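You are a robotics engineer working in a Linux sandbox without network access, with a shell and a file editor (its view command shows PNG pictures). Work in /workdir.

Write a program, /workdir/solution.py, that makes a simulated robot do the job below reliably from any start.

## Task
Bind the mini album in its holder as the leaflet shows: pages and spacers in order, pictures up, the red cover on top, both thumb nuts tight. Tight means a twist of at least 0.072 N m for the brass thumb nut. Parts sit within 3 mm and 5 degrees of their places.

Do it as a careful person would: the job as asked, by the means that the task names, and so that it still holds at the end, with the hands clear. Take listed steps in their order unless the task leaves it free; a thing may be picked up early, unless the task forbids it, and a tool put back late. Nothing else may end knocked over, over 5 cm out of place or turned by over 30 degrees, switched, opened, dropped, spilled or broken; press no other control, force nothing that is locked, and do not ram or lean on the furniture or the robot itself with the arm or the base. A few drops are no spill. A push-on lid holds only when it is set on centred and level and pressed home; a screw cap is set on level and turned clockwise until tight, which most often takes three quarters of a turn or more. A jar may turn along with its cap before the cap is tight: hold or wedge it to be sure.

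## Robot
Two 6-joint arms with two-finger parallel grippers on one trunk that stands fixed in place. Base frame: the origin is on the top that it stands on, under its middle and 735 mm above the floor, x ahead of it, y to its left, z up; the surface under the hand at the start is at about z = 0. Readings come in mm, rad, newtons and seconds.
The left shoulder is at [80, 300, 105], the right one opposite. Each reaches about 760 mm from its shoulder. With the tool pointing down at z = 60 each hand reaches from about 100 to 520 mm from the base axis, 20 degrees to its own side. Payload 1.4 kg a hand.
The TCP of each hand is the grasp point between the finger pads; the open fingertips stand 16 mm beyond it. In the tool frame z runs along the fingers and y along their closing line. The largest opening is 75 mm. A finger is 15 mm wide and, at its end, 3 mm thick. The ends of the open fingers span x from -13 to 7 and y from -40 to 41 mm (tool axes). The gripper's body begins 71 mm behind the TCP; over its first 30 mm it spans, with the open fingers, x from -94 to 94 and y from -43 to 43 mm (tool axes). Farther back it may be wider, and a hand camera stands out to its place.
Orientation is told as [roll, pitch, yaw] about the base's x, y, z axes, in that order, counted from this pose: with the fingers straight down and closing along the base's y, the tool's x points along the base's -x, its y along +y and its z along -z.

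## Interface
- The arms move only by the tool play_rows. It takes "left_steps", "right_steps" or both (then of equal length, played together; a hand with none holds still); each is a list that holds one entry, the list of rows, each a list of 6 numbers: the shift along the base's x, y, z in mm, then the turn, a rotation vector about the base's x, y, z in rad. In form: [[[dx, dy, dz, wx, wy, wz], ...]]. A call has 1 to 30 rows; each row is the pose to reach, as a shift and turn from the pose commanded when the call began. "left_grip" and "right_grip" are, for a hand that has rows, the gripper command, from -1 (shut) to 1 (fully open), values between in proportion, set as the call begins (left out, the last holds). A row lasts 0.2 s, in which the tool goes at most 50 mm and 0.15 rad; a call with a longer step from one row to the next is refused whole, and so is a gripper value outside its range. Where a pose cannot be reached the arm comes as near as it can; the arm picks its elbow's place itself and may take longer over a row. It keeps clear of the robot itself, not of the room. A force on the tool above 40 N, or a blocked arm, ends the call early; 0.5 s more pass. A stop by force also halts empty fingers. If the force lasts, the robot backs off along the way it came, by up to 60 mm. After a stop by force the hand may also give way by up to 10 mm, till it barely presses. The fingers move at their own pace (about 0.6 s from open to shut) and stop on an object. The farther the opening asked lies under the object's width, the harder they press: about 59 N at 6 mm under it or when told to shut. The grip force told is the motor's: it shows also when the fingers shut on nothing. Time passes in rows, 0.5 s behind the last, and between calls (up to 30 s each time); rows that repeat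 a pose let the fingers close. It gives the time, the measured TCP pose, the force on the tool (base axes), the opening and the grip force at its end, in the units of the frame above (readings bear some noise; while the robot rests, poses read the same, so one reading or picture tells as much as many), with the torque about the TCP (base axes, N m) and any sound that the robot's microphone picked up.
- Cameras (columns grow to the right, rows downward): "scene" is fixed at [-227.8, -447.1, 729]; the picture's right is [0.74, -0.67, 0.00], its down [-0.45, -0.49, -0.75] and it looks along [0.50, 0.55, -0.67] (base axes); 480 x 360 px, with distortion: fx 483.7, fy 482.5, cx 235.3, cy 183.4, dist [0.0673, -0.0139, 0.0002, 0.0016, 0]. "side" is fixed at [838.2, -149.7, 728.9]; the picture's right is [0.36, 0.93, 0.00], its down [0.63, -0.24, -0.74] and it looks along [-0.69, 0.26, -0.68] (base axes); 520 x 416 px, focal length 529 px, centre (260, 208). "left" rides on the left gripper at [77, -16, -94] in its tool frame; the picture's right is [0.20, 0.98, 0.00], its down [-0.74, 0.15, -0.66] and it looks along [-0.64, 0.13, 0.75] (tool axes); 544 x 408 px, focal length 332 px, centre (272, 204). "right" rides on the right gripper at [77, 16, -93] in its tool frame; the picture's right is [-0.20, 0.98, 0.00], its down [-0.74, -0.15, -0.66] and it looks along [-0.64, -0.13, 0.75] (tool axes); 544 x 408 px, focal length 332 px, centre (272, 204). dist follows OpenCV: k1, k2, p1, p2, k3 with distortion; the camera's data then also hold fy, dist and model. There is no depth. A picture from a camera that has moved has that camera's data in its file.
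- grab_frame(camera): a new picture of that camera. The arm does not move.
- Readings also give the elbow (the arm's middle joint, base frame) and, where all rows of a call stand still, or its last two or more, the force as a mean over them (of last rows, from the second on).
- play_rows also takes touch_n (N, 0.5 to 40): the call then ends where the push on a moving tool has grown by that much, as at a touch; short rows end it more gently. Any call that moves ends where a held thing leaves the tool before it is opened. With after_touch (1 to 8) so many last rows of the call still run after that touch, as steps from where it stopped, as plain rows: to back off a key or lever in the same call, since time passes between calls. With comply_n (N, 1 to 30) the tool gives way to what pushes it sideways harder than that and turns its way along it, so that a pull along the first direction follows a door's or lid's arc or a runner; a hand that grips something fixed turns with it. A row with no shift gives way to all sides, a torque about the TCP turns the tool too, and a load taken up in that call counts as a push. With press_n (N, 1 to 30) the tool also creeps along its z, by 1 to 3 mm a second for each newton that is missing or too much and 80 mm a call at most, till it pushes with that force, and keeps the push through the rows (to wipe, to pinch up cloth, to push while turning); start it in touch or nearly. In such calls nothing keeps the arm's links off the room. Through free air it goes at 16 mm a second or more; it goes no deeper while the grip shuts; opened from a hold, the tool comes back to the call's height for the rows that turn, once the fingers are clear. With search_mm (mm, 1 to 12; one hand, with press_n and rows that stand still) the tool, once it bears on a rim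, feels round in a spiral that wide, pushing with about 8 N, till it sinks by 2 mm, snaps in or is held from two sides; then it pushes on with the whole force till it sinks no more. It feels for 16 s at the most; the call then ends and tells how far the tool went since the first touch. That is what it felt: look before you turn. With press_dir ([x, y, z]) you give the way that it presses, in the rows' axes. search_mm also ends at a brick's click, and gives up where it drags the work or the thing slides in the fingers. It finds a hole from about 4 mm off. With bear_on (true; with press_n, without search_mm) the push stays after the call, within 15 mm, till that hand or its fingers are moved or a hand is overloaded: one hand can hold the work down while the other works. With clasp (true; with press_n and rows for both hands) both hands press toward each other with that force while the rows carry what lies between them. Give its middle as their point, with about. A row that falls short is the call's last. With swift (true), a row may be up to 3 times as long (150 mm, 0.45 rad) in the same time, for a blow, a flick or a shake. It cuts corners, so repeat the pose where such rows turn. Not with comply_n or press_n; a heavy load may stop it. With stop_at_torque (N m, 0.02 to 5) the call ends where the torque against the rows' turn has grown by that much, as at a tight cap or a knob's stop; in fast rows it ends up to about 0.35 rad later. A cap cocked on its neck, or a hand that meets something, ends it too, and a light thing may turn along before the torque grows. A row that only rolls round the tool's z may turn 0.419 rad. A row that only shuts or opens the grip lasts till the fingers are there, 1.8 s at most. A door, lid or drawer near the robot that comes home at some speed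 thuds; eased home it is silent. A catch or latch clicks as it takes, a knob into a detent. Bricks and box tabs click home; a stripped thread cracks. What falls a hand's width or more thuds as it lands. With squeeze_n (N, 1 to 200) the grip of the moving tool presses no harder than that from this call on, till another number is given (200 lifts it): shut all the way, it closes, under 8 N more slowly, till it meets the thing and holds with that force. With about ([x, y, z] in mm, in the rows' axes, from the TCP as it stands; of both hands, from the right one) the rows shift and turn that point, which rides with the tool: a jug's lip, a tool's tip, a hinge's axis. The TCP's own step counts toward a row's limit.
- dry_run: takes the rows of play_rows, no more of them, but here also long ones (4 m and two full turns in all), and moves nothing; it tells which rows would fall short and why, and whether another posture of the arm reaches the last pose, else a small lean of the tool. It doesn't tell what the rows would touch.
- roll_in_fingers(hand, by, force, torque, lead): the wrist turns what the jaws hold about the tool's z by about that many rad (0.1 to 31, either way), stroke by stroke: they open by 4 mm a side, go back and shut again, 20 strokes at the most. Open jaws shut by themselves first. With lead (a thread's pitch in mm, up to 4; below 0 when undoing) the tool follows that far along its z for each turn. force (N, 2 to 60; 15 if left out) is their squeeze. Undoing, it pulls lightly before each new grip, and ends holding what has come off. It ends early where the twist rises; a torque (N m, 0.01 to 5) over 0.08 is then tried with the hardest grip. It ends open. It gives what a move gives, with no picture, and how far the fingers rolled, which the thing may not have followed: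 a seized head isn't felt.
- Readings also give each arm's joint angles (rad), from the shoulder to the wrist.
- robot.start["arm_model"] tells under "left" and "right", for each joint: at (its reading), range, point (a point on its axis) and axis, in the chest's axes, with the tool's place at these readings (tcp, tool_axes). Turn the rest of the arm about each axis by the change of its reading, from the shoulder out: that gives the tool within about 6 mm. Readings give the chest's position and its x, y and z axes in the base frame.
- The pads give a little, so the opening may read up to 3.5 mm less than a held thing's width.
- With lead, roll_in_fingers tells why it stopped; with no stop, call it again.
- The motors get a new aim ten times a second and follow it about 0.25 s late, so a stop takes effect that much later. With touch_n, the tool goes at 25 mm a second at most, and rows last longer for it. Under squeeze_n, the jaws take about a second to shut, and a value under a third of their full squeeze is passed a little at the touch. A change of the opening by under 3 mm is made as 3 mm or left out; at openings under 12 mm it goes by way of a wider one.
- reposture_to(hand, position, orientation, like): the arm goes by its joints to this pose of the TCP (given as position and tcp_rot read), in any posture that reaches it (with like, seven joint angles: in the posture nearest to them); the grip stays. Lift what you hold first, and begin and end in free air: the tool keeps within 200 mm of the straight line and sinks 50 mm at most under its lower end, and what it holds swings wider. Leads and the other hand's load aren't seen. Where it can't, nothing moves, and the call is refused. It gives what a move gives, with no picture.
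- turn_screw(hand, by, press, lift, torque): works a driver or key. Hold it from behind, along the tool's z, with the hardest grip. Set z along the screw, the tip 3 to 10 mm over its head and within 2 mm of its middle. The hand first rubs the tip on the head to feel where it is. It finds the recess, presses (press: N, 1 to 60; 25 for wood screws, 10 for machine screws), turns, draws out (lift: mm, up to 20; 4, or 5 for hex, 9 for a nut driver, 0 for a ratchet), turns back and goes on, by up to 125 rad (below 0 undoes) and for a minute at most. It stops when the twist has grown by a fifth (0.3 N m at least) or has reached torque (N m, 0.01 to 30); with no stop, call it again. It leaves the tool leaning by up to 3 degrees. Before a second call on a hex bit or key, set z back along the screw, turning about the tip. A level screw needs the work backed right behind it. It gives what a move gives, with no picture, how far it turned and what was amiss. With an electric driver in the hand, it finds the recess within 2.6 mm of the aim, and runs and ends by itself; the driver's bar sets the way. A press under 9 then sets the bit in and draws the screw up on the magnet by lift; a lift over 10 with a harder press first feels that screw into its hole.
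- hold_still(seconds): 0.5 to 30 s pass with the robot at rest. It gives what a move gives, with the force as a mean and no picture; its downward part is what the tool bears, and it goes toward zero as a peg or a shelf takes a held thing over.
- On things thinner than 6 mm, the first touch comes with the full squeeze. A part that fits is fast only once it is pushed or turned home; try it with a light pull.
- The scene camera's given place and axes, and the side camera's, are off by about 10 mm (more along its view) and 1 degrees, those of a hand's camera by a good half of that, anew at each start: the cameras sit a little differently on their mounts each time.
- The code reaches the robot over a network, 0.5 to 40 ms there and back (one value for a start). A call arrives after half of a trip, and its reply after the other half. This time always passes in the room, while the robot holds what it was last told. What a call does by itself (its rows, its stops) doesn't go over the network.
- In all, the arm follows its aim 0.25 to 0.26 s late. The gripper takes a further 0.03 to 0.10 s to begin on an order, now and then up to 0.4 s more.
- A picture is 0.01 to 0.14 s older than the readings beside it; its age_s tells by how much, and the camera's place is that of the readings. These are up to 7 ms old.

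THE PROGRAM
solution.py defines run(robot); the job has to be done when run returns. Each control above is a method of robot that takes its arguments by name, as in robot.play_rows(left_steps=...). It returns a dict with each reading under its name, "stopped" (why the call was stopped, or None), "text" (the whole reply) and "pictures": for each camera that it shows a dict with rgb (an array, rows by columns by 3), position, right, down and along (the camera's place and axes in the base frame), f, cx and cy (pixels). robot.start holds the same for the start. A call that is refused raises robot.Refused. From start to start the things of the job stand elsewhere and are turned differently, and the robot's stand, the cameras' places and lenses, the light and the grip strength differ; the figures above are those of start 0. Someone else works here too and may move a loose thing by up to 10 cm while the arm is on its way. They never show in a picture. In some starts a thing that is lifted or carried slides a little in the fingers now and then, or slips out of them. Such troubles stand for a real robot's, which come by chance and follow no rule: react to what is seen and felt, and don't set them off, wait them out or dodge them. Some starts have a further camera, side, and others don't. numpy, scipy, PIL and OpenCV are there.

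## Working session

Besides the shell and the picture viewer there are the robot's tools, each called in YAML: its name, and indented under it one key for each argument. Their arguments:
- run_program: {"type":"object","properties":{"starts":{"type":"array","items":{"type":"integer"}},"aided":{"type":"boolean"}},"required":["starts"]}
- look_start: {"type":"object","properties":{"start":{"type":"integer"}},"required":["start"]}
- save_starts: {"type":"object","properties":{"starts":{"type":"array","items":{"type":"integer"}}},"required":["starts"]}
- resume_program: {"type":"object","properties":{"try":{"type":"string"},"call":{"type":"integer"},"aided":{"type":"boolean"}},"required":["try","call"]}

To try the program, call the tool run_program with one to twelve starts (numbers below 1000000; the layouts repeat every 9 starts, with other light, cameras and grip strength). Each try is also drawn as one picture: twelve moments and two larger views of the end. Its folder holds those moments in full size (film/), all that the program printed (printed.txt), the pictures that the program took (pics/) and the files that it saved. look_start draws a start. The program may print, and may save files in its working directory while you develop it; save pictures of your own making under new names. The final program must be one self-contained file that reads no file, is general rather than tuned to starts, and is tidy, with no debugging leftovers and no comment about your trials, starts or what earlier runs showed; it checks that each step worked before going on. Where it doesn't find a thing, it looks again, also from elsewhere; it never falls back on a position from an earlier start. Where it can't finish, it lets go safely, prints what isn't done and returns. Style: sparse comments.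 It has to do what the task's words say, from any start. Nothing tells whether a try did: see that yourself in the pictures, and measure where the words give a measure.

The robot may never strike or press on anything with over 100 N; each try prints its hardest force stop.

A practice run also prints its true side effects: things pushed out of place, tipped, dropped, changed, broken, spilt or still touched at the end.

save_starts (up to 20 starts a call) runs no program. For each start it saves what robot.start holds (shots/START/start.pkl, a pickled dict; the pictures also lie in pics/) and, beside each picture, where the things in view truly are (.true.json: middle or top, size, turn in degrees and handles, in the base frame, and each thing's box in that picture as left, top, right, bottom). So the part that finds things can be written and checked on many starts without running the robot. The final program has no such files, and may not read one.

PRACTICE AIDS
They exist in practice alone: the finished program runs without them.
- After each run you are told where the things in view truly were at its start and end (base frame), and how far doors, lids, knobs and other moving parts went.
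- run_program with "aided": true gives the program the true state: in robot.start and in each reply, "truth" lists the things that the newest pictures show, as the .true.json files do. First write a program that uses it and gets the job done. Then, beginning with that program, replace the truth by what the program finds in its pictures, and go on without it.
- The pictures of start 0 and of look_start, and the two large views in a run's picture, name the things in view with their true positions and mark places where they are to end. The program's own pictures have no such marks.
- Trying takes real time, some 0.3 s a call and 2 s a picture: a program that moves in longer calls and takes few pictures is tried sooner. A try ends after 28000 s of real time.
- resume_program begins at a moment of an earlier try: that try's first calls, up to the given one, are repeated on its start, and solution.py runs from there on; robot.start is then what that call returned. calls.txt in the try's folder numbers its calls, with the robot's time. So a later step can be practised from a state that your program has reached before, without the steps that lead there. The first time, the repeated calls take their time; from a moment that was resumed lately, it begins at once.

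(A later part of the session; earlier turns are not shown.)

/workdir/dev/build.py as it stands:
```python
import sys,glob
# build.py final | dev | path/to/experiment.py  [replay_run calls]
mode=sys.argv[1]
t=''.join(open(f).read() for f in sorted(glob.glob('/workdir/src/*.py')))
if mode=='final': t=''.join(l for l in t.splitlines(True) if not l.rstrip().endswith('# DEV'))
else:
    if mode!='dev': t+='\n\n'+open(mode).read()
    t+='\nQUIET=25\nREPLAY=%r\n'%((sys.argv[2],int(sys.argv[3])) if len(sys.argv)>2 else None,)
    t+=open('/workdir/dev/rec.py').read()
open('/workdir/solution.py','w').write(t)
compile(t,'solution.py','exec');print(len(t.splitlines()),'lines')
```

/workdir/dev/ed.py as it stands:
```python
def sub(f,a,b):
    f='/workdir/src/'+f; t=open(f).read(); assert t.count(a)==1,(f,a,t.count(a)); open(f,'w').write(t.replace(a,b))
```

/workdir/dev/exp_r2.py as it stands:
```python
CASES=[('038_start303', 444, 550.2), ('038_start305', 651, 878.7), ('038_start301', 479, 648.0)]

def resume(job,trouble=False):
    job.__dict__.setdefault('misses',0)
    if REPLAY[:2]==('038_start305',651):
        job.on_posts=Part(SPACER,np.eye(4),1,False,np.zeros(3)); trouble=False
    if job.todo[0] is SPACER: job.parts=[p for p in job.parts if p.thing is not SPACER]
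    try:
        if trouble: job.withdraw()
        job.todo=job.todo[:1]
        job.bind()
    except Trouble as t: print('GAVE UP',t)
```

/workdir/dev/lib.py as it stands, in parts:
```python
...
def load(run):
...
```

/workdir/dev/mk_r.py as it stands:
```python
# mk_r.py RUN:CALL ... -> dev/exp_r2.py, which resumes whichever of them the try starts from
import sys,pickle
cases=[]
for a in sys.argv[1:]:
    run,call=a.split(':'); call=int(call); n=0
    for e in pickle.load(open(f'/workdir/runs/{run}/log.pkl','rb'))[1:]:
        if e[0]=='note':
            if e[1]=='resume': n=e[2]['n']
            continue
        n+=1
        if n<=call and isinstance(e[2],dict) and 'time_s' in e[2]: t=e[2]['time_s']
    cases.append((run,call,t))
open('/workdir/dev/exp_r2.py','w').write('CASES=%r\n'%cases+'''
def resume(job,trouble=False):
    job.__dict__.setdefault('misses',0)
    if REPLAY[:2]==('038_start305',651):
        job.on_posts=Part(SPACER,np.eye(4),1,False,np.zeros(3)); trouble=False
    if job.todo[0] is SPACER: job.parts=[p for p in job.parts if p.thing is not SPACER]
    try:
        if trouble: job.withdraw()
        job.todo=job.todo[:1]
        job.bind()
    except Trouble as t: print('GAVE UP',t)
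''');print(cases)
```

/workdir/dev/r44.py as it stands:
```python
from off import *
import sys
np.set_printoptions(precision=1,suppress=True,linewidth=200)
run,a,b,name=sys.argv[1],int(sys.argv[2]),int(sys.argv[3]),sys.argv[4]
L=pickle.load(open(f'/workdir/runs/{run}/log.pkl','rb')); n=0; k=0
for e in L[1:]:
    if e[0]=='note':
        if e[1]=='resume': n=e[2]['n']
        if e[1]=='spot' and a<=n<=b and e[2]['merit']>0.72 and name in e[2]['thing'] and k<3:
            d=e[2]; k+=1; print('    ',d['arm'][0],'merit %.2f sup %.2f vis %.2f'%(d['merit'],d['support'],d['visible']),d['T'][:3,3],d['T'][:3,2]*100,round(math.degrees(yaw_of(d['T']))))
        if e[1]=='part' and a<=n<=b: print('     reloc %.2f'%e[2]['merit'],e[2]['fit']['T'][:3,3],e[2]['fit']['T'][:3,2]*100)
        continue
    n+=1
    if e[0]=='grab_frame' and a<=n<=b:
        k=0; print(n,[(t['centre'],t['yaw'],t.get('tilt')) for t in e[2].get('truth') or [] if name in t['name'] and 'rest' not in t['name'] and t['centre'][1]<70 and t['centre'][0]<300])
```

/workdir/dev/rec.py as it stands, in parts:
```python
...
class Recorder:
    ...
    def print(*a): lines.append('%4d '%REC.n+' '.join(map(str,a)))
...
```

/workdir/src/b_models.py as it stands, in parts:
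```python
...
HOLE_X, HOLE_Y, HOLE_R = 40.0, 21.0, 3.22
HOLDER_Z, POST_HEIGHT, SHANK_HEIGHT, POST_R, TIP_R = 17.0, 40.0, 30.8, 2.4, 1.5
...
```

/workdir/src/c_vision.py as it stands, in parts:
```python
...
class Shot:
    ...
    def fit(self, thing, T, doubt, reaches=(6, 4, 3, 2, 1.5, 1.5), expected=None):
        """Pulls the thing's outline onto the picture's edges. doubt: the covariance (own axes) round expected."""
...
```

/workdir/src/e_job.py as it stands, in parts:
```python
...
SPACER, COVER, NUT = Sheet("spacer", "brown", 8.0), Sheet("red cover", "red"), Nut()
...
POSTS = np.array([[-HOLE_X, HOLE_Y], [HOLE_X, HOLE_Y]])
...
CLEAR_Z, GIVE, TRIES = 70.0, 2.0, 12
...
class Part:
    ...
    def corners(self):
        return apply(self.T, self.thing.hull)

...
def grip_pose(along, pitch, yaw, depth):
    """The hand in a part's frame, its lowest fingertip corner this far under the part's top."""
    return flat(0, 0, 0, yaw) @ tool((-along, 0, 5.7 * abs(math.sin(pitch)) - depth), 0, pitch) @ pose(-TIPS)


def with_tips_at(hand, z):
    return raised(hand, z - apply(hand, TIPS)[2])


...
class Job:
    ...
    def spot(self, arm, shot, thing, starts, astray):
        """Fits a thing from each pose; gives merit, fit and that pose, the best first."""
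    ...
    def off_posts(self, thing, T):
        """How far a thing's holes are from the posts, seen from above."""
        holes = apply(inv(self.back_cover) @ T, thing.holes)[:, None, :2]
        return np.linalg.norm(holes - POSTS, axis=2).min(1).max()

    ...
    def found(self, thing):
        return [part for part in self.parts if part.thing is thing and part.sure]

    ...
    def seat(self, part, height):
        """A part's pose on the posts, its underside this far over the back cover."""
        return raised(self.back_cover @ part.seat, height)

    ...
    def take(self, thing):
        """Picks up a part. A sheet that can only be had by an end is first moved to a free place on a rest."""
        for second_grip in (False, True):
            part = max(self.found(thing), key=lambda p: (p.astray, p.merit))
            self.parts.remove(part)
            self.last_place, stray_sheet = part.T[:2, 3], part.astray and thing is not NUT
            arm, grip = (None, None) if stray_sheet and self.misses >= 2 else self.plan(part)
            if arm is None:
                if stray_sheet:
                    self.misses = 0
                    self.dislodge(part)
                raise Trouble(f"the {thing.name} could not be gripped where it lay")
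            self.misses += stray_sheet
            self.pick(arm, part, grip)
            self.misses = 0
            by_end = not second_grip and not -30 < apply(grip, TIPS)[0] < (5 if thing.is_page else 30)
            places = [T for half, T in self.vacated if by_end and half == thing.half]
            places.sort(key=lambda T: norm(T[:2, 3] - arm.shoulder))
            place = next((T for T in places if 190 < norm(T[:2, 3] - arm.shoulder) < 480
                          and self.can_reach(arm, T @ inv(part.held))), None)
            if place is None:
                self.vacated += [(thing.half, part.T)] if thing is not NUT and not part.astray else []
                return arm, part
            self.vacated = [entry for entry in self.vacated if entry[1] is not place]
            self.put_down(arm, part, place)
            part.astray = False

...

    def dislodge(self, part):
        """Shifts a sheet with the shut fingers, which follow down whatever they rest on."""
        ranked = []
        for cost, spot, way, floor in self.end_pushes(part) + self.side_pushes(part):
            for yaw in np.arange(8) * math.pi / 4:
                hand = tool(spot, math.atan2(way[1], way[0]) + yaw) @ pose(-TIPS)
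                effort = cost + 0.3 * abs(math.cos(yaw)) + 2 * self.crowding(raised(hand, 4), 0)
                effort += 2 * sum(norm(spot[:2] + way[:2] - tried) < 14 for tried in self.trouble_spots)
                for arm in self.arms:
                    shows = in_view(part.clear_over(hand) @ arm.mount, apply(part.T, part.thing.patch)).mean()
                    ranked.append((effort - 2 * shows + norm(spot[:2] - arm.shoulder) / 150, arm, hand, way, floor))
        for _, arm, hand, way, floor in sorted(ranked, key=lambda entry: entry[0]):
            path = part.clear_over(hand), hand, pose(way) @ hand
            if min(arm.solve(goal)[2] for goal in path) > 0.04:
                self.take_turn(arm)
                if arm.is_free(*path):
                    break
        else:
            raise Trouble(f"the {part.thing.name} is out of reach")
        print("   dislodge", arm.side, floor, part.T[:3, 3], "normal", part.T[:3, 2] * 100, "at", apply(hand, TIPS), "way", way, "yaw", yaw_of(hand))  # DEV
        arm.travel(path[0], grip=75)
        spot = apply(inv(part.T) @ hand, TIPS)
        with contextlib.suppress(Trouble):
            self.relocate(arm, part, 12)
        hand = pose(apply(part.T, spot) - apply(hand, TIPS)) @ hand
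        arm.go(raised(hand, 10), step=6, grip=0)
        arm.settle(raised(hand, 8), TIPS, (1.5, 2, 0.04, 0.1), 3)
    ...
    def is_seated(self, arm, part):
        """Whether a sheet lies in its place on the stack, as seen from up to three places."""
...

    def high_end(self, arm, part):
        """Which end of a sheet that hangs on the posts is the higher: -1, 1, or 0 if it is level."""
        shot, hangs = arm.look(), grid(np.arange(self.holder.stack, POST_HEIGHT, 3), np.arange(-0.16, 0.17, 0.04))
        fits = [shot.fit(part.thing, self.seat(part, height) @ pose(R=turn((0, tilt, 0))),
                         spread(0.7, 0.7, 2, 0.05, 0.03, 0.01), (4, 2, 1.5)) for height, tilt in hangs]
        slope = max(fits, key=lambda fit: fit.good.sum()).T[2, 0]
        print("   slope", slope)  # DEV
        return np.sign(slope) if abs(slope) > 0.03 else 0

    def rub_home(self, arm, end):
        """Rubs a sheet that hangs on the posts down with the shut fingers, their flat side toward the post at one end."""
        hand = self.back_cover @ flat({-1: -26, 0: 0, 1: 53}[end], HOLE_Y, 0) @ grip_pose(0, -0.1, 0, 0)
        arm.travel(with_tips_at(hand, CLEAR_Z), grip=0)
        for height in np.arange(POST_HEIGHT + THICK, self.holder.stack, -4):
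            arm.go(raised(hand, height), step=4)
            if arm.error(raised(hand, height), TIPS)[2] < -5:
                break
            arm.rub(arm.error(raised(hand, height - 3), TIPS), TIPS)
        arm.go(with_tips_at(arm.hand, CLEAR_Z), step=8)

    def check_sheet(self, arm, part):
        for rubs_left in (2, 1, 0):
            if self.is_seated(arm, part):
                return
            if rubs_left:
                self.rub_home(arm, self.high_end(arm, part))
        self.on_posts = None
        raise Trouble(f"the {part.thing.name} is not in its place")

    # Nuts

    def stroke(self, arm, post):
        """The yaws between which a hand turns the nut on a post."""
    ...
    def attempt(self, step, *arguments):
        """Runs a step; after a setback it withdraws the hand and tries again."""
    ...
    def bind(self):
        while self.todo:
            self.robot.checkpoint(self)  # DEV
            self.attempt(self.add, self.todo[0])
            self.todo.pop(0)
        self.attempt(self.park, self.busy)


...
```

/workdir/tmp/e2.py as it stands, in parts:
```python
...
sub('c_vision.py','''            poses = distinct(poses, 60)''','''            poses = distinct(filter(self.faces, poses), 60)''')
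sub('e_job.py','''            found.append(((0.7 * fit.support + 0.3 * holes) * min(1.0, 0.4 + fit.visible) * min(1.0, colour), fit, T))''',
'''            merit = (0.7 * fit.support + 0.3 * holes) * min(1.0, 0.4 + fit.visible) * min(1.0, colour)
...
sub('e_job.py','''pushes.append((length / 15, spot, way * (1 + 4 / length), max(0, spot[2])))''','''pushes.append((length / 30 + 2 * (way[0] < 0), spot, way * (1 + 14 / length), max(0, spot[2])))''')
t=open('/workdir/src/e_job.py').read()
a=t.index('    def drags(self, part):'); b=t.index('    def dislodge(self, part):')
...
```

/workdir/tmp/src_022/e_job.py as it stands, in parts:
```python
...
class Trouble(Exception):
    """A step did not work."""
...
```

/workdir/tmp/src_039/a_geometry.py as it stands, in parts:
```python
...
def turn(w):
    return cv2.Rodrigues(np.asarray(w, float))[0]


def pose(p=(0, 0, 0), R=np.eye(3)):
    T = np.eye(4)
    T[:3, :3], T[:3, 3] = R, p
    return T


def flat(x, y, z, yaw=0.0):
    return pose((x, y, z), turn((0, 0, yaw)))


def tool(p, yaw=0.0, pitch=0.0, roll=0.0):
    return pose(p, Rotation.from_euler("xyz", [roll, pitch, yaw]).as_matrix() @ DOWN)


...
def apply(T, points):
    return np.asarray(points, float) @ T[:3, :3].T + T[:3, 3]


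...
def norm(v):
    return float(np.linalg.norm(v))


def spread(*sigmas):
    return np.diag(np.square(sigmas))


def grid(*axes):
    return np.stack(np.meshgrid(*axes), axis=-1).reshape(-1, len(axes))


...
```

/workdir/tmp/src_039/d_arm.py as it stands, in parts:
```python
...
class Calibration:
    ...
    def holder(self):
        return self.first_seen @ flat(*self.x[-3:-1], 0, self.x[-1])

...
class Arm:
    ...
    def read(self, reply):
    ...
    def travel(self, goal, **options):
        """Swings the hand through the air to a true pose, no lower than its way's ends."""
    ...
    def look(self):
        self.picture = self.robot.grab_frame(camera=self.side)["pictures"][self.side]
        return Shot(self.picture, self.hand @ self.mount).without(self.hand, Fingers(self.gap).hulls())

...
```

resume_program:
  try: "038_start301"
  call: 479
  aided: true

```text
start 301: the program ran to its end; ended at 807 s after 106 calls; force stops 0; side effects: none; picture: runs/041_start301/film.png
truly, at the start (base frame, mm): blue album page middle [160.0, -124.0, 12.0], turned -88.0 degrees; chipboard spacer middle [320.0, 254.0, 11.0], turned -23.0 degrees; yellow album page middle [220.0, 377.0, 12.0], turned -103.0 degrees; chipboard spacer middle [384.0, -68.0, 11.0], turned 14.0 degrees; pink album page middle [157.0, -36.0, 12.0], turned -88.0 degrees; chipboard spacer middle [362.0, 236.0, 11.0], turned -23.0 degrees; green album page middle [180.0, 206.0, 12.0], turned -103.0 degrees; chipboard spacer middle [428.0, -57.0, 11.0], turned 14.0 degrees; white title page middle [200.0, 292.0, 11.0], turned -103.0 degrees; album front cover middle [162.0, -212.0, 11.0], turned -88.0 degrees; brass thumb nut middle [253.0, -17.0, 6.0], turned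 -123.0 degrees; brass thumb nut middle [332.0, -3.0, 6.0], turned -110.0 degrees; album leaflet middle [515.0, 341.0, 133.0], turned -90.0 degrees; spacer rest middle [341.0, 245.0, 5.0], turned -23.0 degrees; letter t type block middle [549.0, -223.0, 12.0], turned 3.0 degrees; wood furniture strip middle [492.0, -155.0, 6.0], turned 90.0 degrees
truly, at the end (base frame, mm): blue album page middle [242.0, 86.0, 20.0], turned -90.0 degrees; chipboard spacer middle [242.0, 106.0, 22.0], turned -90.0 degrees; yellow album page middle [242.0, 85.0, 26.0], turned -90.0 degrees; chipboard spacer middle [184.0, 17.0, 3.0], turned -81.0 degrees; pink album page middle [157.0, -36.0, 12.0], turned -88.0 degrees; chipboard spacer middle [242.0, 106.0, 28.0], turned -90.0 degrees; green album page middle [180.0, 206.0, 12.0], turned -103.0 degrees; chipboard spacer middle [279.0, -9.0, 2.0], turned 63.0 degrees; white title page middle [200.0, 292.0, 11.0], turned -104.0 degrees; album front cover middle [162.0, -212.0, 11.0], turned -88.0 degrees; brass thumb nut middle [253.0, -17.0, 6.0], turned -123.0 degrees; brass thumb nut middle [332.0, -2.0, 6.0], turned -111.0 degrees; spacer rest middle [341.0, 245.0, 5.0], turned -23.0 degrees; page rest middle [200.0, 291.0, 5.0], turned -103.0 degrees; album leaflet middle [515.0, 341.0, 133.0], turned -90.0 degrees; page rest middle [160.0, -124.0, 5.0], turned -88.0 degrees
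 529 Setback: the spacer could not be gripped where it lay.
 549 spacer left [364.9 234.7  12.5] [-8.   0.  -3.4] pitch -0.0 cost 2.04 crowding 0.0 normal [ -1.2  -0.1 100. ]
 579   through 0 0 
cpu 40
```

resume_program:
  try: "038_start305"
  call: 651
  aided: true

```text
start 305: the program ran to its end; ended at 2335 s after 1183 calls; force stops 0; side effects: album back tipped; picture: runs/042_start305/film.png
truly, at the start (base frame, mm): blue album page middle [199.0, -140.0, 12.0], turned -76.0 degrees; chipboard spacer middle [316.0, 282.0, 11.0], turned 4.0 degrees; yellow album page middle [211.0, 415.0, 12.0], turned -93.0 degrees; chipboard spacer middle [339.0, -63.0, 11.0], turned -27.0 degrees; pink album page middle [177.0, -55.0, 12.0], turned -76.0 degrees; chipboard spacer middle [362.0, 285.0, 11.0], turned 4.0 degrees; green album page middle [200.0, 239.0, 12.0], turned -93.0 degrees; chipboard spacer middle [380.0, -84.0, 11.0], turned -27.0 degrees; white title page middle [205.0, 327.0, 11.0], turned -93.0 degrees; album front cover middle [221.0, -225.0, 11.0], turned -76.0 degrees; brass thumb nut middle [261.0, 156.0, 6.0], turned -90.0 degrees; brass thumb nut middle [386.0, 52.0, 6.0], turned -125.0 degrees; spacer rest middle [339.0, 284.0, 5.0], turned 4.0 degrees; album leaflet middle [526.0, 264.0, 133.0], turned -88.0 degrees; letter t type block middle [549.0, -223.0, 12.0], turned 3.0 degrees; wood furniture strip middle [492.0, -155.0, 6.0], turned 90.0 degrees
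truly, at the end (base frame, mm): blue album page middle [243.0, 178.0, 18.0], turned 88.0 degrees; chipboard spacer middle [239.0, 159.0, 2.0], turned 88.0 degrees; yellow album page middle [243.0, 175.0, 12.0], turned 88.0 degrees; chipboard spacer middle [242.0, 156.0, 20.0], turned 88.0 degrees; pink album page middle [243.0, 172.0, 7.0], turned 88.0 degrees; chipboard spacer middle [243.0, 105.0, 17.0], turned 90.0 degrees; green album page middle [201.0, 242.0, 12.0], turned -93.0 degrees; chipboard spacer middle [242.0, 153.0, 14.0], turned -93.0 degrees; white title page middle [205.0, 332.0, 11.0], turned -93.0 degrees; album front cover middle [221.0, -225.0, 11.0], turned -76.0 degrees; brass thumb nut middle [225.0, 139.0, 8.0], turned -1.0 degrees; brass thumb nut middle [386.0, 52.0, 6.0], turned -125.0 degrees; spacer rest middle [339.0, 284.0, 5.0], turned 4.0 degrees; page rest middle [205.0, 331.0, 5.0], turned -93.0 degrees; album back cover middle [243.0, 175.0, 11.0], turned 88.0 degrees; album leaflet middle [526.0, 264.0, 133.0], turned -88.0 degrees
wding 0.62 normal [16.6  8.1 98.3]
1680 Setback: the spacer is not right in the fingers.
1687 spacer left [237.4 103.6  45.4] [-40.    0.   -3.4] pitch -0.0 cost 5.06 crowding 0.25 normal [16.3  6.7 98.4]
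1689 Setback: the spacer is not where it was.
1728 Setback: the spacer could not be gripped where it lay.
1767 Setback: the spacer could not be gripped where it lay.
1779 spacer left [244.  154.3  30.2] [ 8.  -0.  -2.8] pitch 0.1 cost 1.89 crowding 0.0 normal [-9.4 48.4 87. ]
1806   through 0 0 
cpu 311
```

```bash
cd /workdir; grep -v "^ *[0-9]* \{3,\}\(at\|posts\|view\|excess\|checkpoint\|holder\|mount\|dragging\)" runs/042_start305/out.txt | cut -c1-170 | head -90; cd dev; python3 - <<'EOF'
import pickle
L=pickle.load(open('/workdir/runs/042_start305/log.pkl','rb')); n=0; last=None
for e in L[1:]:
    if e[0]=='note':
        if e[1]=='resume': n=e[2]['n']
        continue
    n+=1
    if e[0]=='grab_frame':
        s=[(t['name'][:10],[round(c/2)*2 for c in t['centre']],t.get('tilt')) for t in e[2].get('truth') or [] if ('back' in t['name'] or ('spacer' in t['name'] and t['centre'][2]>31))]
        if s and s!=last: print(n,s); last=s
EOF
```

```text
 652    seated 0.47 0.9 [ -0.9   0.5  -0.6   0.8 -10.9   1.6]
 654    seated 0.4 0.87 [ -1.2   0.3  -1.2  -0.7 -23.1   1. ]
 656    seated 0.44 0.91 [ -0.8   0.4  -0.6   0.4 -10.6   0.5]
 657    slope -0.13519200161835487
 671    seated 0.44 0.86 [ -0.7  -0.6  -0.6  -1.9 -11.2   0.5]
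 673    seated 0.42 0.91 [ -0.8   0.   -0.7  -0.6 -12.9  -6.2]
 675    seated 0.43 0.9 [-0.6 -0.2 -0.7 -0.2 -9.2  2.1]
 676    slope -0.13419385730696112
 690    seated 0.44 0.85 [ -1.   -0.7  -0.8  -1.9 -15.4   0.4]
 692    seated 0.42 0.88 [ -0.9  -0.   -0.9   0.1 -14.7  -3.2]
 694    seated 0.45 0.9 [ -0.9  -0.7  -1.1  -0.1 -13.4  -1.3]
 694 Setback: the spacer is not in its place.
 706 spacer left [321.  278.5  12.4] [ 8.  -0.  -3.4] pitch -0.0 cost 2.05 crowding 0.0 normal [ -2.    1.2 100. ]
 712    grasp error [-0.1 -0.2  0.3 -1.5  2.1 -1.1]
 920 Setback: the spacer does not go onto the posts.
 927 spacer left [320.8 278.8  11.9] [-8.   0.  -3.4] pitch -0.0 cost 2.05 crowding 0.0 normal [ -0.   -0.7 100. ]
 936    grasp error [-0.6  1.4 -0.6  2.5  7.   6.9]
 988   through 0 3
 992    seated 0.41 0.97 [ 0.2  0.5  0.3  0.5 -3.6  2.5]
 994    seated 0.39 0.87 [ 0.8  0.6  1.2  1.5  1.5 -4.6]
 996    seated 0.4 0.89 [ -0.7  -0.5  -0.8  -1.  -13.6   0.9]
 997    slope -0.1349784471720988
1009    seated 0.44 0.87 [ -0.8   0.   -0.6  -0.4 -12.4  -3.5]
1011    seated 0.34 0.88 [ -0.6   0.5  -0.1   0.4 -27.5  -6.4]
1013    seated 0.39 0.9 [ -0.6  -0.2  -0.3  -0.5 -29.3   9. ]
1014    slope -0.13748529620298186
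1026    seated 0.44 0.87 [ -0.8   0.3  -0.6  -0.3 -12.6  -3.8]
1028    seated 0.33 0.9 [ 0.7 -0.6  0.7 -0.9 14.8  8.3]
1030    seated 0.43 0.91 [ -0.5  -0.3  -0.1  -1.3 -35.5   7. ]
1030 Setback: the spacer is not in its place.
1145 Setback: the spacer was not found.
1267 Setback: the spacer was not found.
1371 spacer left [248.6 116.4  34.5] [ 8.  -0.  -2.8] pitch 0.1 cost 5.25 crowding 3.33 normal [ 3.9 -3.8 99.8]
1373 Setback: the spacer is not where it was.
1385 spacer left [243.5 102.   41.8] [ 4.   0.  -2.8] pitch -0.1 cost 3.76 crowding 1.17 normal [ 8.1  8.8 99.3]
1397    grasp error [-0.7 -0.3 -0.   4.2  3.6 -2.6]
1569    slid? 0.48 0.99 [ 1.7  0.2 -0.9  0.5 60.1 -2.3]
1569 The spacer has shifted in the fingers.
1659 Setback: the spacer does not go onto the posts.
1666 spacer left [238.4 102.4  47.8] [-26.    0.   -3.4] pitch -0.0 cost 3.98 crowding 0.62 normal [16.6  8.1 98.3]
1676    grasp error [-0.4 -1.   0.9 -1.2 -8.4  1.8]
1680    slid? 0.44 0.51 [ -9.7   0.3   5.2   1.3 -81.8  -8.3]
1680 Setback: the spacer is not right in the fingers.
1687 spacer left [237.4 103.6  45.4] [-40.    0.   -3.4] pitch -0.0 cost 5.06 crowding 0.25 normal [16.3  6.7 98.4]
1689 Setback: the spacer is not where it was.
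1713    dislodge left 60.26549610966629 [249.6 104.3  44.4] normal [-9.8 54.  83.6] at [314.3  82.3  60.3] way [-26.6   8.    0. ] yaw 1.2778799770415377
1728 Setback: the spacer could not be gripped where it lay.
1748    dislodge left 0 [248.5 102.7  44.8] normal [-1.3 70.6 70.8] at [242.2  87.9  48.9] way [13.6 37.6  0. ] yaw 1.2230701821905443
1767 Setback: the spacer could not be gripped where it lay.
1779 spacer left [244.  154.3  30.2] [ 8.  -0.  -2.8] pitch 0.1 cost 1.89 crowding 0.0 normal [-9.4 48.4 87. ]
1787    grasp error [ 0.6 -0.2  0.5  1.4 -1.8 -1.6]
1806   through 0 0
1810    seated 0.51 1.0 [ 0.1 -1.2 -0.5 -0.3 -2.   5.8]
1812    seated 0.47 0.92 [-0.  -1.5 -0.3 -2.1 -4.2  5.7]
1814    seated 0.14 0.92 [-0.  -0.  -0.1 -0.3 -1.8  0. ]
1815    slope -0.002505374965048361
1832    seated 0.71 1.0 [ 0.1 -1.1 -0.4 -0.1 -2.3  4.9]
652 [('chipboard ', [242, 106, 42], 8), ('album back', [242, 84, 36], 0)]
671 [('chipboard ', [242, 104, 42], 8), ('album back', [242, 84, 36], 0)]
690 [('chipboard ', [240, 104, 42], 8), ('album back', [242, 84, 36], 0)]
716 [('chipboard ', [316, 284, 72], 0), ('chipboard ', [240, 104, 42], 8), ('album back', [242, 84, 36], 0)]
718 [('chipboard ', [232, 64, 72], 1), ('chipboard ', [240, 104, 42], 8), ('album back', [242, 84, 36], 0)]
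723 [('chipboard ', [244, 104, 62], 3), ('chipboard ', [240, 104, 42], 8), ('album back', [242, 84, 36], 0)]
728 [('chipboard ', [244, 106, 62], 3), ('chipboard ', [240, 104, 42], 8), ('album back', [242, 84, 36], 0)]
732 [('chipboard ', [244, 104, 62], 3), ('chipboard ', [240, 104, 42], 8), ('album back', [242, 84, 36], 0)]
736 [('chipboard ', [244, 106, 60], 1), ('chipboard ', [240, 104, 42], 8), ('album back', [242, 84, 36], 0)]
741 [('chipboard ', [244, 108, 60], 3), ('chipboard ', [242, 104, 42], 8), ('album back', [242, 84, 36], 0)]
744 [('chipboard ', [244, 106, 60], 4), ('chipboard ', [242, 104, 42], 8), ('album back', [242, 84, 36], 0)]
747 [('chipboard ', [240, 108, 52], 1), ('chipboard ', [242, 104, 42], 6), ('album back', [242, 84, 36], 0)]
751 [('chipboard ', [242, 106, 52], 2), ('chipboard ', [242, 106, 42], 4), ('album back', [242, 84, 36], 0)]
755 [('chipboard ', [242, 106, 48], 1), ('chipboard ', [242, 104, 44], 2), ('album back', [242, 84, 36], 0)]
758 [('chipboard ', [244, 106, 52], 1), ('chipboard ', [242, 104, 42], 5), ('album back', [242, 84, 36], 0)]
762 [('chipboard ', [242, 106, 48], 0), ('chipboard ', [242, 104, 44], 3), ('album back', [242, 84, 36], 0)]
766 [('chipboard ', [242, 106, 52], 1), ('chipboard ', [240, 106, 44], 4), ('album back', [242, 84, 36], 0)]
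770 [('chipboard ', [242, 106, 48], 0), ('chipboard ', [240, 106, 44], 2), ('album back', [242, 84, 36], 0)]
774 [('chipboard ', [242, 104, 52], 1), ('chipboard ', [240, 106, 40], 7), ('album back', [242, 84, 36], 0)]
780 [('chipboard ', [242, 104, 52], 1), ('chipboard ', [242, 106, 40], 7), ('album back', [242, 84, 36], 0)]
784 [('chipboard ', [240, 106, 48], 1), ('chipboard ', [240, 106, 44], 4), ('album back', [242, 84, 36], 0)]
788 [('chipboard ', [242, 104, 52], 1), ('chipboard ', [240, 106, 40], 7), ('album back', [242, 84, 36], 0)]
794 [('chipboard ', [244, 104, 52], 1), ('chipboard ', [242, 106, 40], 7), ('album back', [242, 84, 36], 0)]
798 [('chipboard ', [242, 106, 48], 1), ('chipboard ', [242, 106, 44], 4), ('album back', [242, 84, 36], 0)]
805 [('chipboard ', [244, 104, 52], 0), ('chipboard ', [242, 106, 40], 8), ('album back', [242, 84, 36], 0)]
809 [('chipboard ', [242, 106, 48], 1), ('chipboard ', [242, 106, 44], 4), ('album back', [242, 84, 36], 0)]
815 [('chipboard ', [244, 106, 50], 1), ('chipboard ', [242, 106, 42], 5), ('album back', [242, 84, 36], 0)]
821 [('chipboard ', [244, 108, 52], 1), ('chipboard ', [242, 106, 40], 8), ('album back', [244, 84, 36], 0)]
825 [('chipboard ', [244, 108, 48], 1), ('chipboard ', [242, 106, 44], 3), ('album back', [244, 84, 36], 0)]
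829 [('chipboard ', [244, 104, 52], 1), ('chipboard ', [242, 106, 42], 6), ('album back', [242, 84, 36], 0)]
841 [('chipboard ', [242, 104, 52], 0), ('chipboard ', [242, 106, 42], 7), ('album back', [242, 84, 36], 0)]
845 [('chipboard ', [240, 104, 48], 0), ('chipboard ', [242, 106, 44], 4), ('album back', [242, 84, 36], 0)]
848 [('chipboard ', [242, 106, 52], 1), ('chipboard ', [242, 104, 42], 6), ('album back', [242, 84, 36], 0)]
852 [('chipboard ', [242, 106, 48], 1), ('chipboard ', [242, 106, 44], 3), ('album back', [242, 84, 36], 0)]
859 [('chipboard ', [244, 104, 52], 1), ('chipboard ', [242, 106, 42], 7), ('album back', [242, 84, 36], 0)]
869 [('chipboard ', [244, 106, 48], 1), ('chipboard ', [242, 106, 44], 3), ('album back', [242, 84, 36], 0)]
872 [('chipboard ', [244, 106, 52], 1), ('chipboard ', [242, 106, 42], 5), ('album back', [242, 84, 36], 0)]
879 [('chipboard ', [244, 108, 50], 1), ('chipboard ', [242, 106, 44], 4), ('album back', [242, 84, 36], 0)]
883 [('chipboard ', [244, 104, 52], 1), ('chipboard ', [242, 106, 40], 7), ('album back', [242, 84, 36], 0)]
889 [('chipboard ', [244, 104, 52], 0), ('chipboard ', [242, 106, 40], 8), ('album back', [242, 84, 36], 0)]
893 [('chipboard ', [242, 106, 48], 1), ('chipboard ', [242, 106, 44], 4), ('album back', [242, 84, 36], 0)]
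900 [('chipboard ', [244, 106, 52], 1), ('chipboard ', [242, 106, 42], 6), ('album back', [244, 84, 36], 0)]
906 [('chipboard ', [244, 106, 52], 1), ('chipboard ', [242, 106, 42], 7), ('album back', [244, 84, 36], 0)]
910 [('chipboard ', [244, 106, 48], 1), ('chipboard ', [242, 106, 44], 4), ('album back', [242, 84, 36], 0)]
916 [('chipboard ', [240, 104, 52], 1), ('chipboard ', [242, 106, 40], 8), ('album back', [242, 84, 36], 0)]
920 [('chipboard ', [240, 104, 48], 1), ('chipboard ', [242, 106, 44], 4), ('album back', [242, 84, 36], 0)]
929 [('chipboard ', [242, 106, 42], 8), ('album back', [242, 84, 36], 0)]
940 [('chipboard ', [314, 284, 72], 0), ('chipboard ', [242, 106, 42], 8), ('album back', [242, 84, 36], 0)]
942 [('chipboard ', [232, 64, 72], 0), ('chipboard ', [242, 106, 42], 8), ('album back', [242, 84, 36], 0)]
945 [('chipboard ', [244, 104, 64], 3), ('chipboard ', [242, 106, 42], 8), ('album back', [242, 84, 36], 0)]
953 [('chipboard ', [240, 106, 54], 0), ('chipboard ', [242, 106, 42], 8), ('album back', [242, 84, 36], 0)]
959 [('chipboard ', [244, 104, 52], 1), ('chipboard ', [242, 106, 40], 8), ('album back', [242, 84, 36], 0)]
963 [('chipboard ', [242, 106, 48], 1), ('chipboard ', [242, 106, 44], 2), ('album back', [242, 84, 36], 0)]
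966 [('chipboard ', [244, 106, 52], 0), ('chipboard ', [242, 106, 40], 7), ('album back', [242, 84, 36], 0)]
970 [('chipboard ', [242, 106, 48], 1), ('chipboard ', [242, 106, 44], 2), ('album back', [242, 84, 36], 0)]
973 [('chipboard ', [244, 106, 52], 0), ('chipboard ', [242, 106, 42], 6), ('album back', [242, 84, 36], 0)]
977 [('chipboard ', [242, 106, 48], 1), ('chipboard ', [242, 106, 44], 2), ('album back', [242, 84, 36], 0)]
984 [('chipboard ', [244, 104, 52], 0), ('chipboard ', [242, 106, 40], 7), ('album back', [242, 84, 36], 0)]
988 [('chipboard ', [242, 106, 48], 1), ('chipboard ', [242, 106, 44], 3), ('album back', [242, 84, 36], 0)]
992 [('chipboard ', [242, 106, 44], 8), ('chipboard ', [242, 106, 40], 8), ('album back', [242, 84, 36], 0)]
1044 [('chipboard ', [242, 106, 44], 8), ('chipboard ', [242, 106, 40], 8)]
1052 [('chipboard ', [242, 106, 44], 8), ('chipboard ', [242, 106, 40], 8), ('album back', [242, 84, 36], 0)]
1061 [('chipboard ', [242, 106, 44], 8), ('chipboard ', [242, 106, 40], 8)]
1070 [('chipboard ', [242, 106, 44], 8), ('chipboard ', [242, 106, 40], 8), ('album back', [242, 84, 36], 0)]
1087 [('chipboard ', [242, 106, 44], 8), ('chipboard ', [242, 106, 40], 8)]
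1101 [('chipboard ', [242, 106, 44], 8), ('chipboard ', [242, 106, 40], 8), ('album back', [242, 84, 36], 0)]
1109 [('chipboard ', [242, 106, 44], 8), ('chipboard ', [242, 106, 40], 8)]
1125 [('chipboard ', [242, 106, 44], 8), ('chipboard ', [242, 106, 40], 8), ('album back', [242, 84, 36], 0)]
1129 [('chipboard ', [242, 106, 44], 8), ('chipboard ', [242, 106, 40], 8)]
1145 [('chipboard ', [242, 106, 44], 8), ('chipboard ', [242, 106, 40], 8), ('album back', [242, 84, 36], 0)]
1155 [('chipboard ', [242, 106, 44], 8), ('chipboard ', [242, 106, 40], 8)]
1175 [('chipboard ', [242, 106, 44], 8), ('chipboard ', [242, 106, 40], 8), ('album back', [242, 84, 36], 0)]
1192 [('chipboard ', [242, 106, 44], 8), ('chipboard ', [242, 106, 40], 8)]
1215 [('chipboard ', [242, 106, 44], 8), ('chipboard ', [242, 106, 40], 8), ('album back', [242, 84, 36], 0)]
1223 [('chipboard ', [242, 106, 44], 8), ('chipboard ', [242, 106, 40], 8)]
1227 [('chipboard ', [242, 106, 44], 8), ('chipboard ', [242, 106, 40], 8), ('album back', [242, 84, 36], 0)]
1235 [('chipboard ', [242, 106, 44], 8), ('chipboard ', [242, 106, 40], 8)]
1243 [('chipboard ', [242, 106, 44], 8), ('chipboard ', [242, 106, 40], 8), ('album back', [242, 84, 36], 0)]
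1255 [('chipboard ', [242, 106, 44], 8), ('chipboard ', [242, 106, 40], 8)]
1267 [('chipboard ', [242, 106, 44], 8), ('chipboard ', [242, 106, 40], 8), ('album back', [242, 84, 36], 0)]
1277 [('chipboard ', [242, 106, 44], 8), ('chipboard ', [242, 106, 40], 8)]
1281 [('chipboard ', [242, 106, 44], 8), ('chipboard ', [242, 106, 40], 8), ('album back', [242, 84, 36], 0)]
1295 [('chipboard ', [242, 106, 44], 8), ('chipboard ', [242, 106, 40], 8)]
1307 [('chipboard ', [242, 106, 44], 8), ('chipboard ', [242, 106, 40], 8), ('album back', [242, 84, 36], 0)]
1312 [('chipboard ', [242, 106, 44], 8), ('chipboard ', [242, 106, 40], 8)]
1320 [('chipboard ', [242, 106, 44], 8), ('chipboard ', [242, 106, 40], 8), ('album back', [242, 84, 36], 0)]
1326 [('chipboard ', [242, 106, 44], 8), ('chipboard ', [242, 106, 40], 8)]
1338 [('chipboard ', [242, 106, 44], 8), ('chipboard ', [242, 106, 40], 8), ('album back', [242, 84, 36], 0)]
1342 [('chipboard ', [242, 106, 44], 8), ('chipboard ', [242, 106, 40], 8)]
1363 [('chipboard ', [242, 106, 44], 8), ('chipboard ', [242, 106, 40], 8), ('album back', [242, 84, 36], 0)]
1401 [('chipboard ', [244, 104, 80], 8), ('chipboard ', [242, 104, 42], 8), ('album back', [242, 84, 36], 0)]
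1403 [('chipboard ', [234, 64, 68], 3), ('chipboard ', [242, 104, 42], 8), ('album back', [242, 84, 36], 0)]
1407 [('chipboard ', [244, 104, 64], 3), ('chipboard ', [242, 104, 42], 8), ('album back', [242, 84, 36], 0)]
1413 [('chipboard ', [244, 106, 64], 4), ('chipboard ', [242, 104, 42], 8), ('album back', [242, 84, 36], 0)]
1417 [('chipboard ', [244, 106, 60], 1), ('chipboard ', [242, 104, 40], 8), ('album back', [242, 84, 36], 0)]
1420 [('chipboard ', [244, 106, 60], 2), ('chipboard ', [242, 104, 42], 8), ('album back', [242, 84, 36], 0)]
1424 [('chipboard ', [244, 106, 60], 0), ('chipboard ', [242, 104, 40], 8), ('album back', [242, 84, 36], 0)]
1429 [('chipboard ', [244, 104, 60], 0), ('chipboard ', [242, 104, 42], 8), ('album back', [242, 84, 36], 0)]
1433 [('chipboard ', [242, 106, 52], 2), ('chipboard ', [242, 104, 40], 8), ('album back', [242, 84, 36], 0)]
1436 [('chipboard ', [244, 106, 52], 1), ('chipboard ', [242, 104, 40], 8), ('album back', [242, 84, 36], 0)]
1440 [('chipboard ', [244, 106, 48], 3), ('chipboard ', [244, 104, 44], 3), ('album back', [242, 84, 36], 0)]
1447 [('chipboard ', [244, 106, 52], 2), ('chipboard ', [242, 104, 40], 8), ('album back', [244, 84, 36], 0)]
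1453 [('chipboard ', [244, 106, 52], 2), ('chipboard ', [242, 104, 40], 8), ('album back', [242, 84, 36], 0)]
1459 [('chipboard ', [244, 106, 52], 2), ('chipboard ', [242, 104, 40], 7), ('album back', [242, 84, 36], 0)]
1469 [('chipboard ', [244, 106, 48], 3), ('chipboard ', [244, 104, 44], 4), ('album back', [242, 84, 36], 0)]
1476 [('chipboard ', [244, 106, 50], 2), ('chipboard ', [242, 104, 40], 8), ('album back', [244, 84, 36], 0)]
1488 [('chipboard ', [244, 106, 50], 2), ('chipboard ', [242, 104, 40], 7), ('album back', [244, 84, 36], 0)]
1492 [('chipboard ', [244, 106, 48], 3), ('chipboard ', [242, 104, 44], 4), ('album back', [242, 84, 36], 0)]
1499 [('chipboard ', [244, 104, 50], 3), ('chipboard ', [242, 106, 40], 8), ('album back', [244, 84, 36], 0)]
1521 [('chipboard ', [244, 106, 48], 3), ('chipboard ', [244, 106, 44], 4), ('album back', [242, 84, 36], 0)]
1528 [('chipboard ', [244, 104, 52], 2), ('chipboard ', [242, 106, 42], 8), ('album back', [244, 84, 36], 0)]
1534 [('chipboard ', [244, 104, 52], 2), ('chipboard ', [244, 106, 40], 8), ('album back', [244, 84, 36], 0)]
1540 [('chipboard ', [244, 106, 52], 2), ('chipboard ', [244, 106, 40], 8), ('album back', [244, 84, 36], 0)]
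1546 [('chipboard ', [244, 106, 52], 2), ('chipboard ', [244, 108, 40], 8), ('album back', [244, 84, 36], 0)]
1552 [('chipboard ', [244, 106, 50], 3), ('chipboard ', [244, 108, 40], 8), ('album back', [244, 84, 36], 0)]
1556 [('chipboard ', [244, 108, 48], 3), ('chipboard ', [244, 106, 44], 4), ('album back', [242, 84, 36], 0)]
1563 [('chipboard ', [244, 106, 50], 3), ('chipboard ', [244, 108, 40], 7), ('album back', [242, 84, 36], 0)]
1569 [('chipboard ', [244, 106, 52], 1), ('chipboard ', [244, 108, 40], 8), ('album back', [244, 84, 36], 0)]
1573 [('chipboard ', [244, 106, 48], 0), ('chipboard ', [244, 108, 42], 4), ('album back', [244, 84, 36], 0)]
1577 [('chipboard ', [244, 106, 52], 0), ('chipboard ', [244, 108, 40], 8), ('album back', [242, 84, 36], 0)]
1581 [('chipboard ', [242, 108, 48], 1), ('chipboard ', [244, 106, 44], 2), ('album back', [242, 84, 36], 0)]
1583 [('chipboard ', [242, 106, 48], 2), ('chipboard ', [242, 106, 44], 3), ('album back', [242, 84, 36], 0)]
1585 [('chipboard ', [240, 106, 48], 2), ('chipboard ', [242, 106, 44], 3), ('album back', [242, 84, 36], 0)]
1592 [('chipboard ', [244, 104, 52], 1), ('chipboard ', [242, 106, 40], 8), ('album back', [242, 84, 36], 0)]
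1596 [('chipboard ', [244, 106, 48], 0), ('chipboard ', [244, 106, 44], 2), ('album back', [242, 84, 36], 0)]
1602 [('chipboard ', [244, 108, 52], 0), ('chipboard ', [242, 106, 40], 7), ('album back', [244, 84, 36], 0)]
1606 [('chipboard ', [244, 108, 48], 0), ('chipboard ', [244, 106, 42], 4), ('album back', [242, 84, 36], 0)]
1612 [('chipboard ', [244, 104, 52], 1), ('chipboard ', [244, 104, 40], 7), ('album back', [242, 84, 36], 0)]
1621 [('chipboard ', [244, 104, 48], 1), ('chipboard ', [244, 104, 44], 2), ('album back', [242, 84, 36], 0)]
1628 [('chipboard ', [244, 104, 52], 0), ('chipboard ', [242, 104, 40], 7), ('album back', [244, 84, 36], 0)]
1634 [('chipboard ', [244, 104, 52], 0), ('chipboard ', [242, 104, 40], 7), ('album back', [242, 84, 36], 0)]
1644 [('chipboard ', [244, 106, 48], 1), ('chipboard ', [244, 104, 44], 2), ('album back', [242, 84, 36], 0)]
1651 [('chipboard ', [244, 106, 52], 0), ('chipboard ', [242, 106, 42], 7), ('album back', [242, 84, 36], 0)]
1659 [('chipboard ', [242, 106, 48], 2), ('chipboard ', [242, 104, 44], 3), ('album back', [242, 84, 36], 0)]
1668 [('chipboard ', [236, 96, 42], 72), ('chipboard ', [242, 106, 40], 8), ('album back', [242, 84, 36], 0)]
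1680 [('chipboard ', [236, 96, 78], 82), ('chipboard ', [244, 106, 80], 8), ('album back', [242, 84, 36], 0)]
1689 [('chipboard ', [238, 96, 40], 52), ('chipboard ', [248, 106, 44], 51), ('album back', [242, 84, 36], 0)]
1703 [('chipboard ', [238, 96, 40], 52), ('chipboard ', [248, 106, 44], 51)]
1707 [('chipboard ', [238, 96, 40], 52), ('chipboard ', [248, 106, 44], 51), ('album back', [242, 84, 36], 0)]
1734 [('chipboard ', [238, 96, 40], 52), ('chipboard ', [248, 106, 44], 48), ('album back', [242, 84, 36], 0)]
1773 [('chipboard ', [240, 130, 32], 17), ('album back', [244, 120, 48], 73)]
1791 [('chipboard ', [240, 130, 32], 16), ('chipboard ', [248, 160, 94], 27), ('album back', [244, 120, 48], 74)]
1793 [('chipboard ', [240, 130, 32], 16), ('chipboard ', [232, 64, 70], 1), ('album back', [244, 120, 48], 74)]
1796 [('chipboard ', [244, 106, 64], 3), ('album back', [244, 176, 12], 154)]
1802 [('chipboard ', [240, 108, 52], 1), ('album back', [244, 176, 12], 154)]
1804 [('chipboard ', [244, 106, 52], 1), ('album back', [244, 176, 12], 154)]
1806 [('chipboard ', [242, 108, 46], 1), ('album back', [244, 176, 12], 154)]
1810 [('album back', [244, 176, 12], 154)]
```

```bash
cd /workdir; cat > tmp/e3.py <<'EOF'
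import sys; sys.path.insert(0,'/workdir/dev')
from ed import sub
sub('e_job.py','''    def dislodge(self, part):''','''    def spares_posts(self, part, spot, way):
        """Whether a push keeps the sheet and the fingertips off the posts, by which it would tip the album."""
        posts = apply(self.back_cover, np.c_[POSTS, (0, 0)])[:, :2]
        footprint = cv2.convexHull(part.corners[:, :2].astype(np.float32))
        passing = np.vstack([posts - share * way[:2] for share in np.linspace(0, 1, 25)])
        return all(cv2.pointPolygonTest(footprint, tuple(p), False) < 0 and norm(p - spot[:2]) > 11 for p in passing)

    def dislodge(self, part):''')
sub('e_job.py','''            for yaw in np.arange(8) * math.pi / 4:
                hand = tool(spot''','''            for yaw in np.arange(8 * self.spares_posts(part, spot, way)) * math.pi / 4:
                hand = tool(spot''')
sub('e_job.py','''            for yaw in np.arange(8 * self.spares_posts(part, spot, way)) * math.pi / 4:
''','''            if not self.spares_posts(part, spot, way):
                continue
            for yaw in np.arange(8) * math.pi / 4:
''')
sub('e_job.py','''raise Trouble(f"the {part.thing.name} is out of reach")''','''raise Trouble(f"the {part.thing.name} can be neither gripped nor pushed free")''')
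sub('e_job.py','''            part = max(self.found(thing), key=lambda p: (p.astray, p.merit))
''','''            part = min(self.found(thing), key=lambda p: self.off_posts(thing, p.T) if p.astray else 1000 - p.merit)
''')
t=open('/workdir/src/e_job.py').read()
a=t.index('    def high_end(self'); b=t.index('        arm.travel(with_tips_at(hand, CLEAR_Z), grip=0)')
t=t[:a]+'''    def hanging(self, arm, part):
        """Fits a sheet that has stuck on the posts."""
        shot, hangs = arm.look(), grid(np.arange(self.holder.stack, POST_HEIGHT, 3), np.arange(-0.16, 0.17, 0.04))
        fits = [shot.fit(part.thing, self.seat(part, height) @ pose(R=turn((0, tilt, 0))),
                         spread(0.7, 0.7, 2, 0.05, 0.03, 0.01), (4, 2, 1.5)) for height, tilt in hangs]
        return max(fits, key=lambda fit: fit.good.sum())

    def rub_home(self, arm, slope):
        """Rubs a hanging sheet down with the shut fingers, their flat side toward the post at its higher end."""
        hand = self.back_cover @ flat(-26 if slope < -0.03 else 53 if slope > 0.03 else 0, HOLE_Y, 0) @ grip_pose(0, -0.1, 0, 0)
'''+t[b:]
a=t.index('    def check_sheet(self'); b=t.index('    # Nuts')
t=t[:a]+'''    def check_sheet(self, arm, part):
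        """A sheet that has stuck is rubbed down, or else noted to be taken off and threaded again."""
        if not self.is_seated(arm, part):
            self.rub_home(arm, self.hanging(arm, part).T[2, 0])
            if not self.is_seated(arm, part):
                fit, self.on_posts = self.hanging(arm, part), None
                part.T, part.astray = fit.T, True
                self.parts += [part] if fit.support > 0.7 else []
                print("   hanging", fit.support, fit.T[:3, 3], fit.T[:3, 2] * 100)  # DEV
                raise Trouble(f"the {part.thing.name} is not in its place")

'''+t[b:]
open('/workdir/src/e_job.py','w').write(t)
t=open('/workdir/dev/mk_r.py').read()
t=t.replace("trouble=False\n    if job.todo[0] is SPACER: job.parts=[p for p in job.parts if p.thing is not SPACER]\n","job.on_posts.sure=True; trouble=False\n")
t=t.replace("        job.todo=job.todo[:1]\n        job.bind()\n","        job.attempt(job.add,job.todo[0]); print('DONE')\n")
t=t.replace("def resume(job,trouble=False):\n","def resume(job,trouble=False):\n    global TRIES; TRIES=6\n")
open('/workdir/dev/mk_r.py','w').write(t)
EOF
python3 tmp/e3.py; python3 dev/mk_r.py 038_start303:444 038_start305:651 038_start301:479; python3 dev/build.py dev/exp_r2.py; tail -12 dev/exp_r2.py
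for r in 040_start303 041_start301; do grep "dislodge\|Setback\|pitch\|grasp" runs/$r/out.txt | cut -c1-150; done; cd dev; python3 r44.py 040_start303 445 790 pink | grep -v "^  " | awk '{k=$2$3$4$5$6; if(k!=l && $2!="[]") print; l=k}'
```

```text
[('038_start303', 444, 550.2), ('038_start305', 651, 878.7), ('038_start301', 479, 648.0)]
1682 lines
CASES=[('038_start303', 444, 550.2), ('038_start305', 651, 878.7), ('038_start301', 479, 648.0)]

def resume(job,trouble=False):
    global TRIES; TRIES=6
    job.__dict__.setdefault('misses',0)
    if REPLAY[:2]==('038_start305',651):
        job.on_posts=Part(SPACER,np.eye(4),1,False,np.zeros(3)); job.on_posts.sure=True; trouble=False
    try:
        if trouble: job.withdraw()
        job.attempt(job.add,job.todo[0]); print('DONE')
    except Trouble as t: print('GAVE UP',t)
 457    dislodge left 0 [229.4  21.3  13.5] normal [ -1.5 -40.   91.6] at [230.4  57.5  23.7] way [ -1.1 -40.    0. ] yaw -2.384736728933759
 474 Setback: the pink page could not be gripped where it lay.
 513 pink page right [228.4  22.   18.5] [-24.    0.   -2.3] pitch -0.2 cost 6.16 crowding 2.91 normal [  2.5 -37.4  92.7]
 537    grasp error [ -1.5   0.8  -4.8   1.7 -14.4  -1.5]
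 537 Setback: the fingers do not get round the pink page.
 551    dislodge left 0 [231.5  19.4  13.8] normal [ -1.8 -41.2  91.1] at [247.7  54.9  24.5] way [ -1.3 -40.    0. ] yaw -2.389633244165041
 569 Setback: the pink page could not be gripped where it lay.
 638    dislodge left 8.584705320189908 [230.3  16.8  14. ] normal [ -2.5 -35.7  93.4] at [160.5  21.6   8.6] way [103.9  -4.5   0. ] yaw -1.613814174
 672 Setback: the pink page could not be gripped where it lay.
 721    dislodge left 0 [330.6   8.   12.5] normal [ -1.2 -29.9  95.4] at [346.7  44.7  19.9] way [ -1.2 -40.    0. ] yaw -2.3858351465935095
 739 Setback: the pink page could not be gripped where it lay.
 787 pink page left [329.9 -30.4   3.9] [-24.    0.   -2.8] pitch -0.1 cost 2.43 crowding 0.0 normal [ -0.6   0.3 100. ]
 811    grasp error [-1.   0.7 -2.1  6.2 -2.3  0.9]
 502    dislodge left 0.3465560051497256 [260.5  29.8   5.3] normal [-0.1  4.7 99.9] at [330.5  28.7   0.3] way [-74.   1.  -0.] yaw -2.36938869055801
 529 Setback: the spacer could not be gripped where it lay.
 549 spacer left [364.9 234.7  12.5] [-8.   0.  -3.4] pitch -0.0 cost 2.04 crowding 0.0 normal [ -1.2  -0.1 100. ]
 556    grasp error [ 0.4 -0.1 -0.2  1.7  1.1  1.4]
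451 [([216.0, 28.0, 15.0], -90.0, 24)]
480 [([215.0, 27.0, 14.0], -90.0, 24)]
575 [([215.0, 27.0, 14.0], -90.0, 23)]
```

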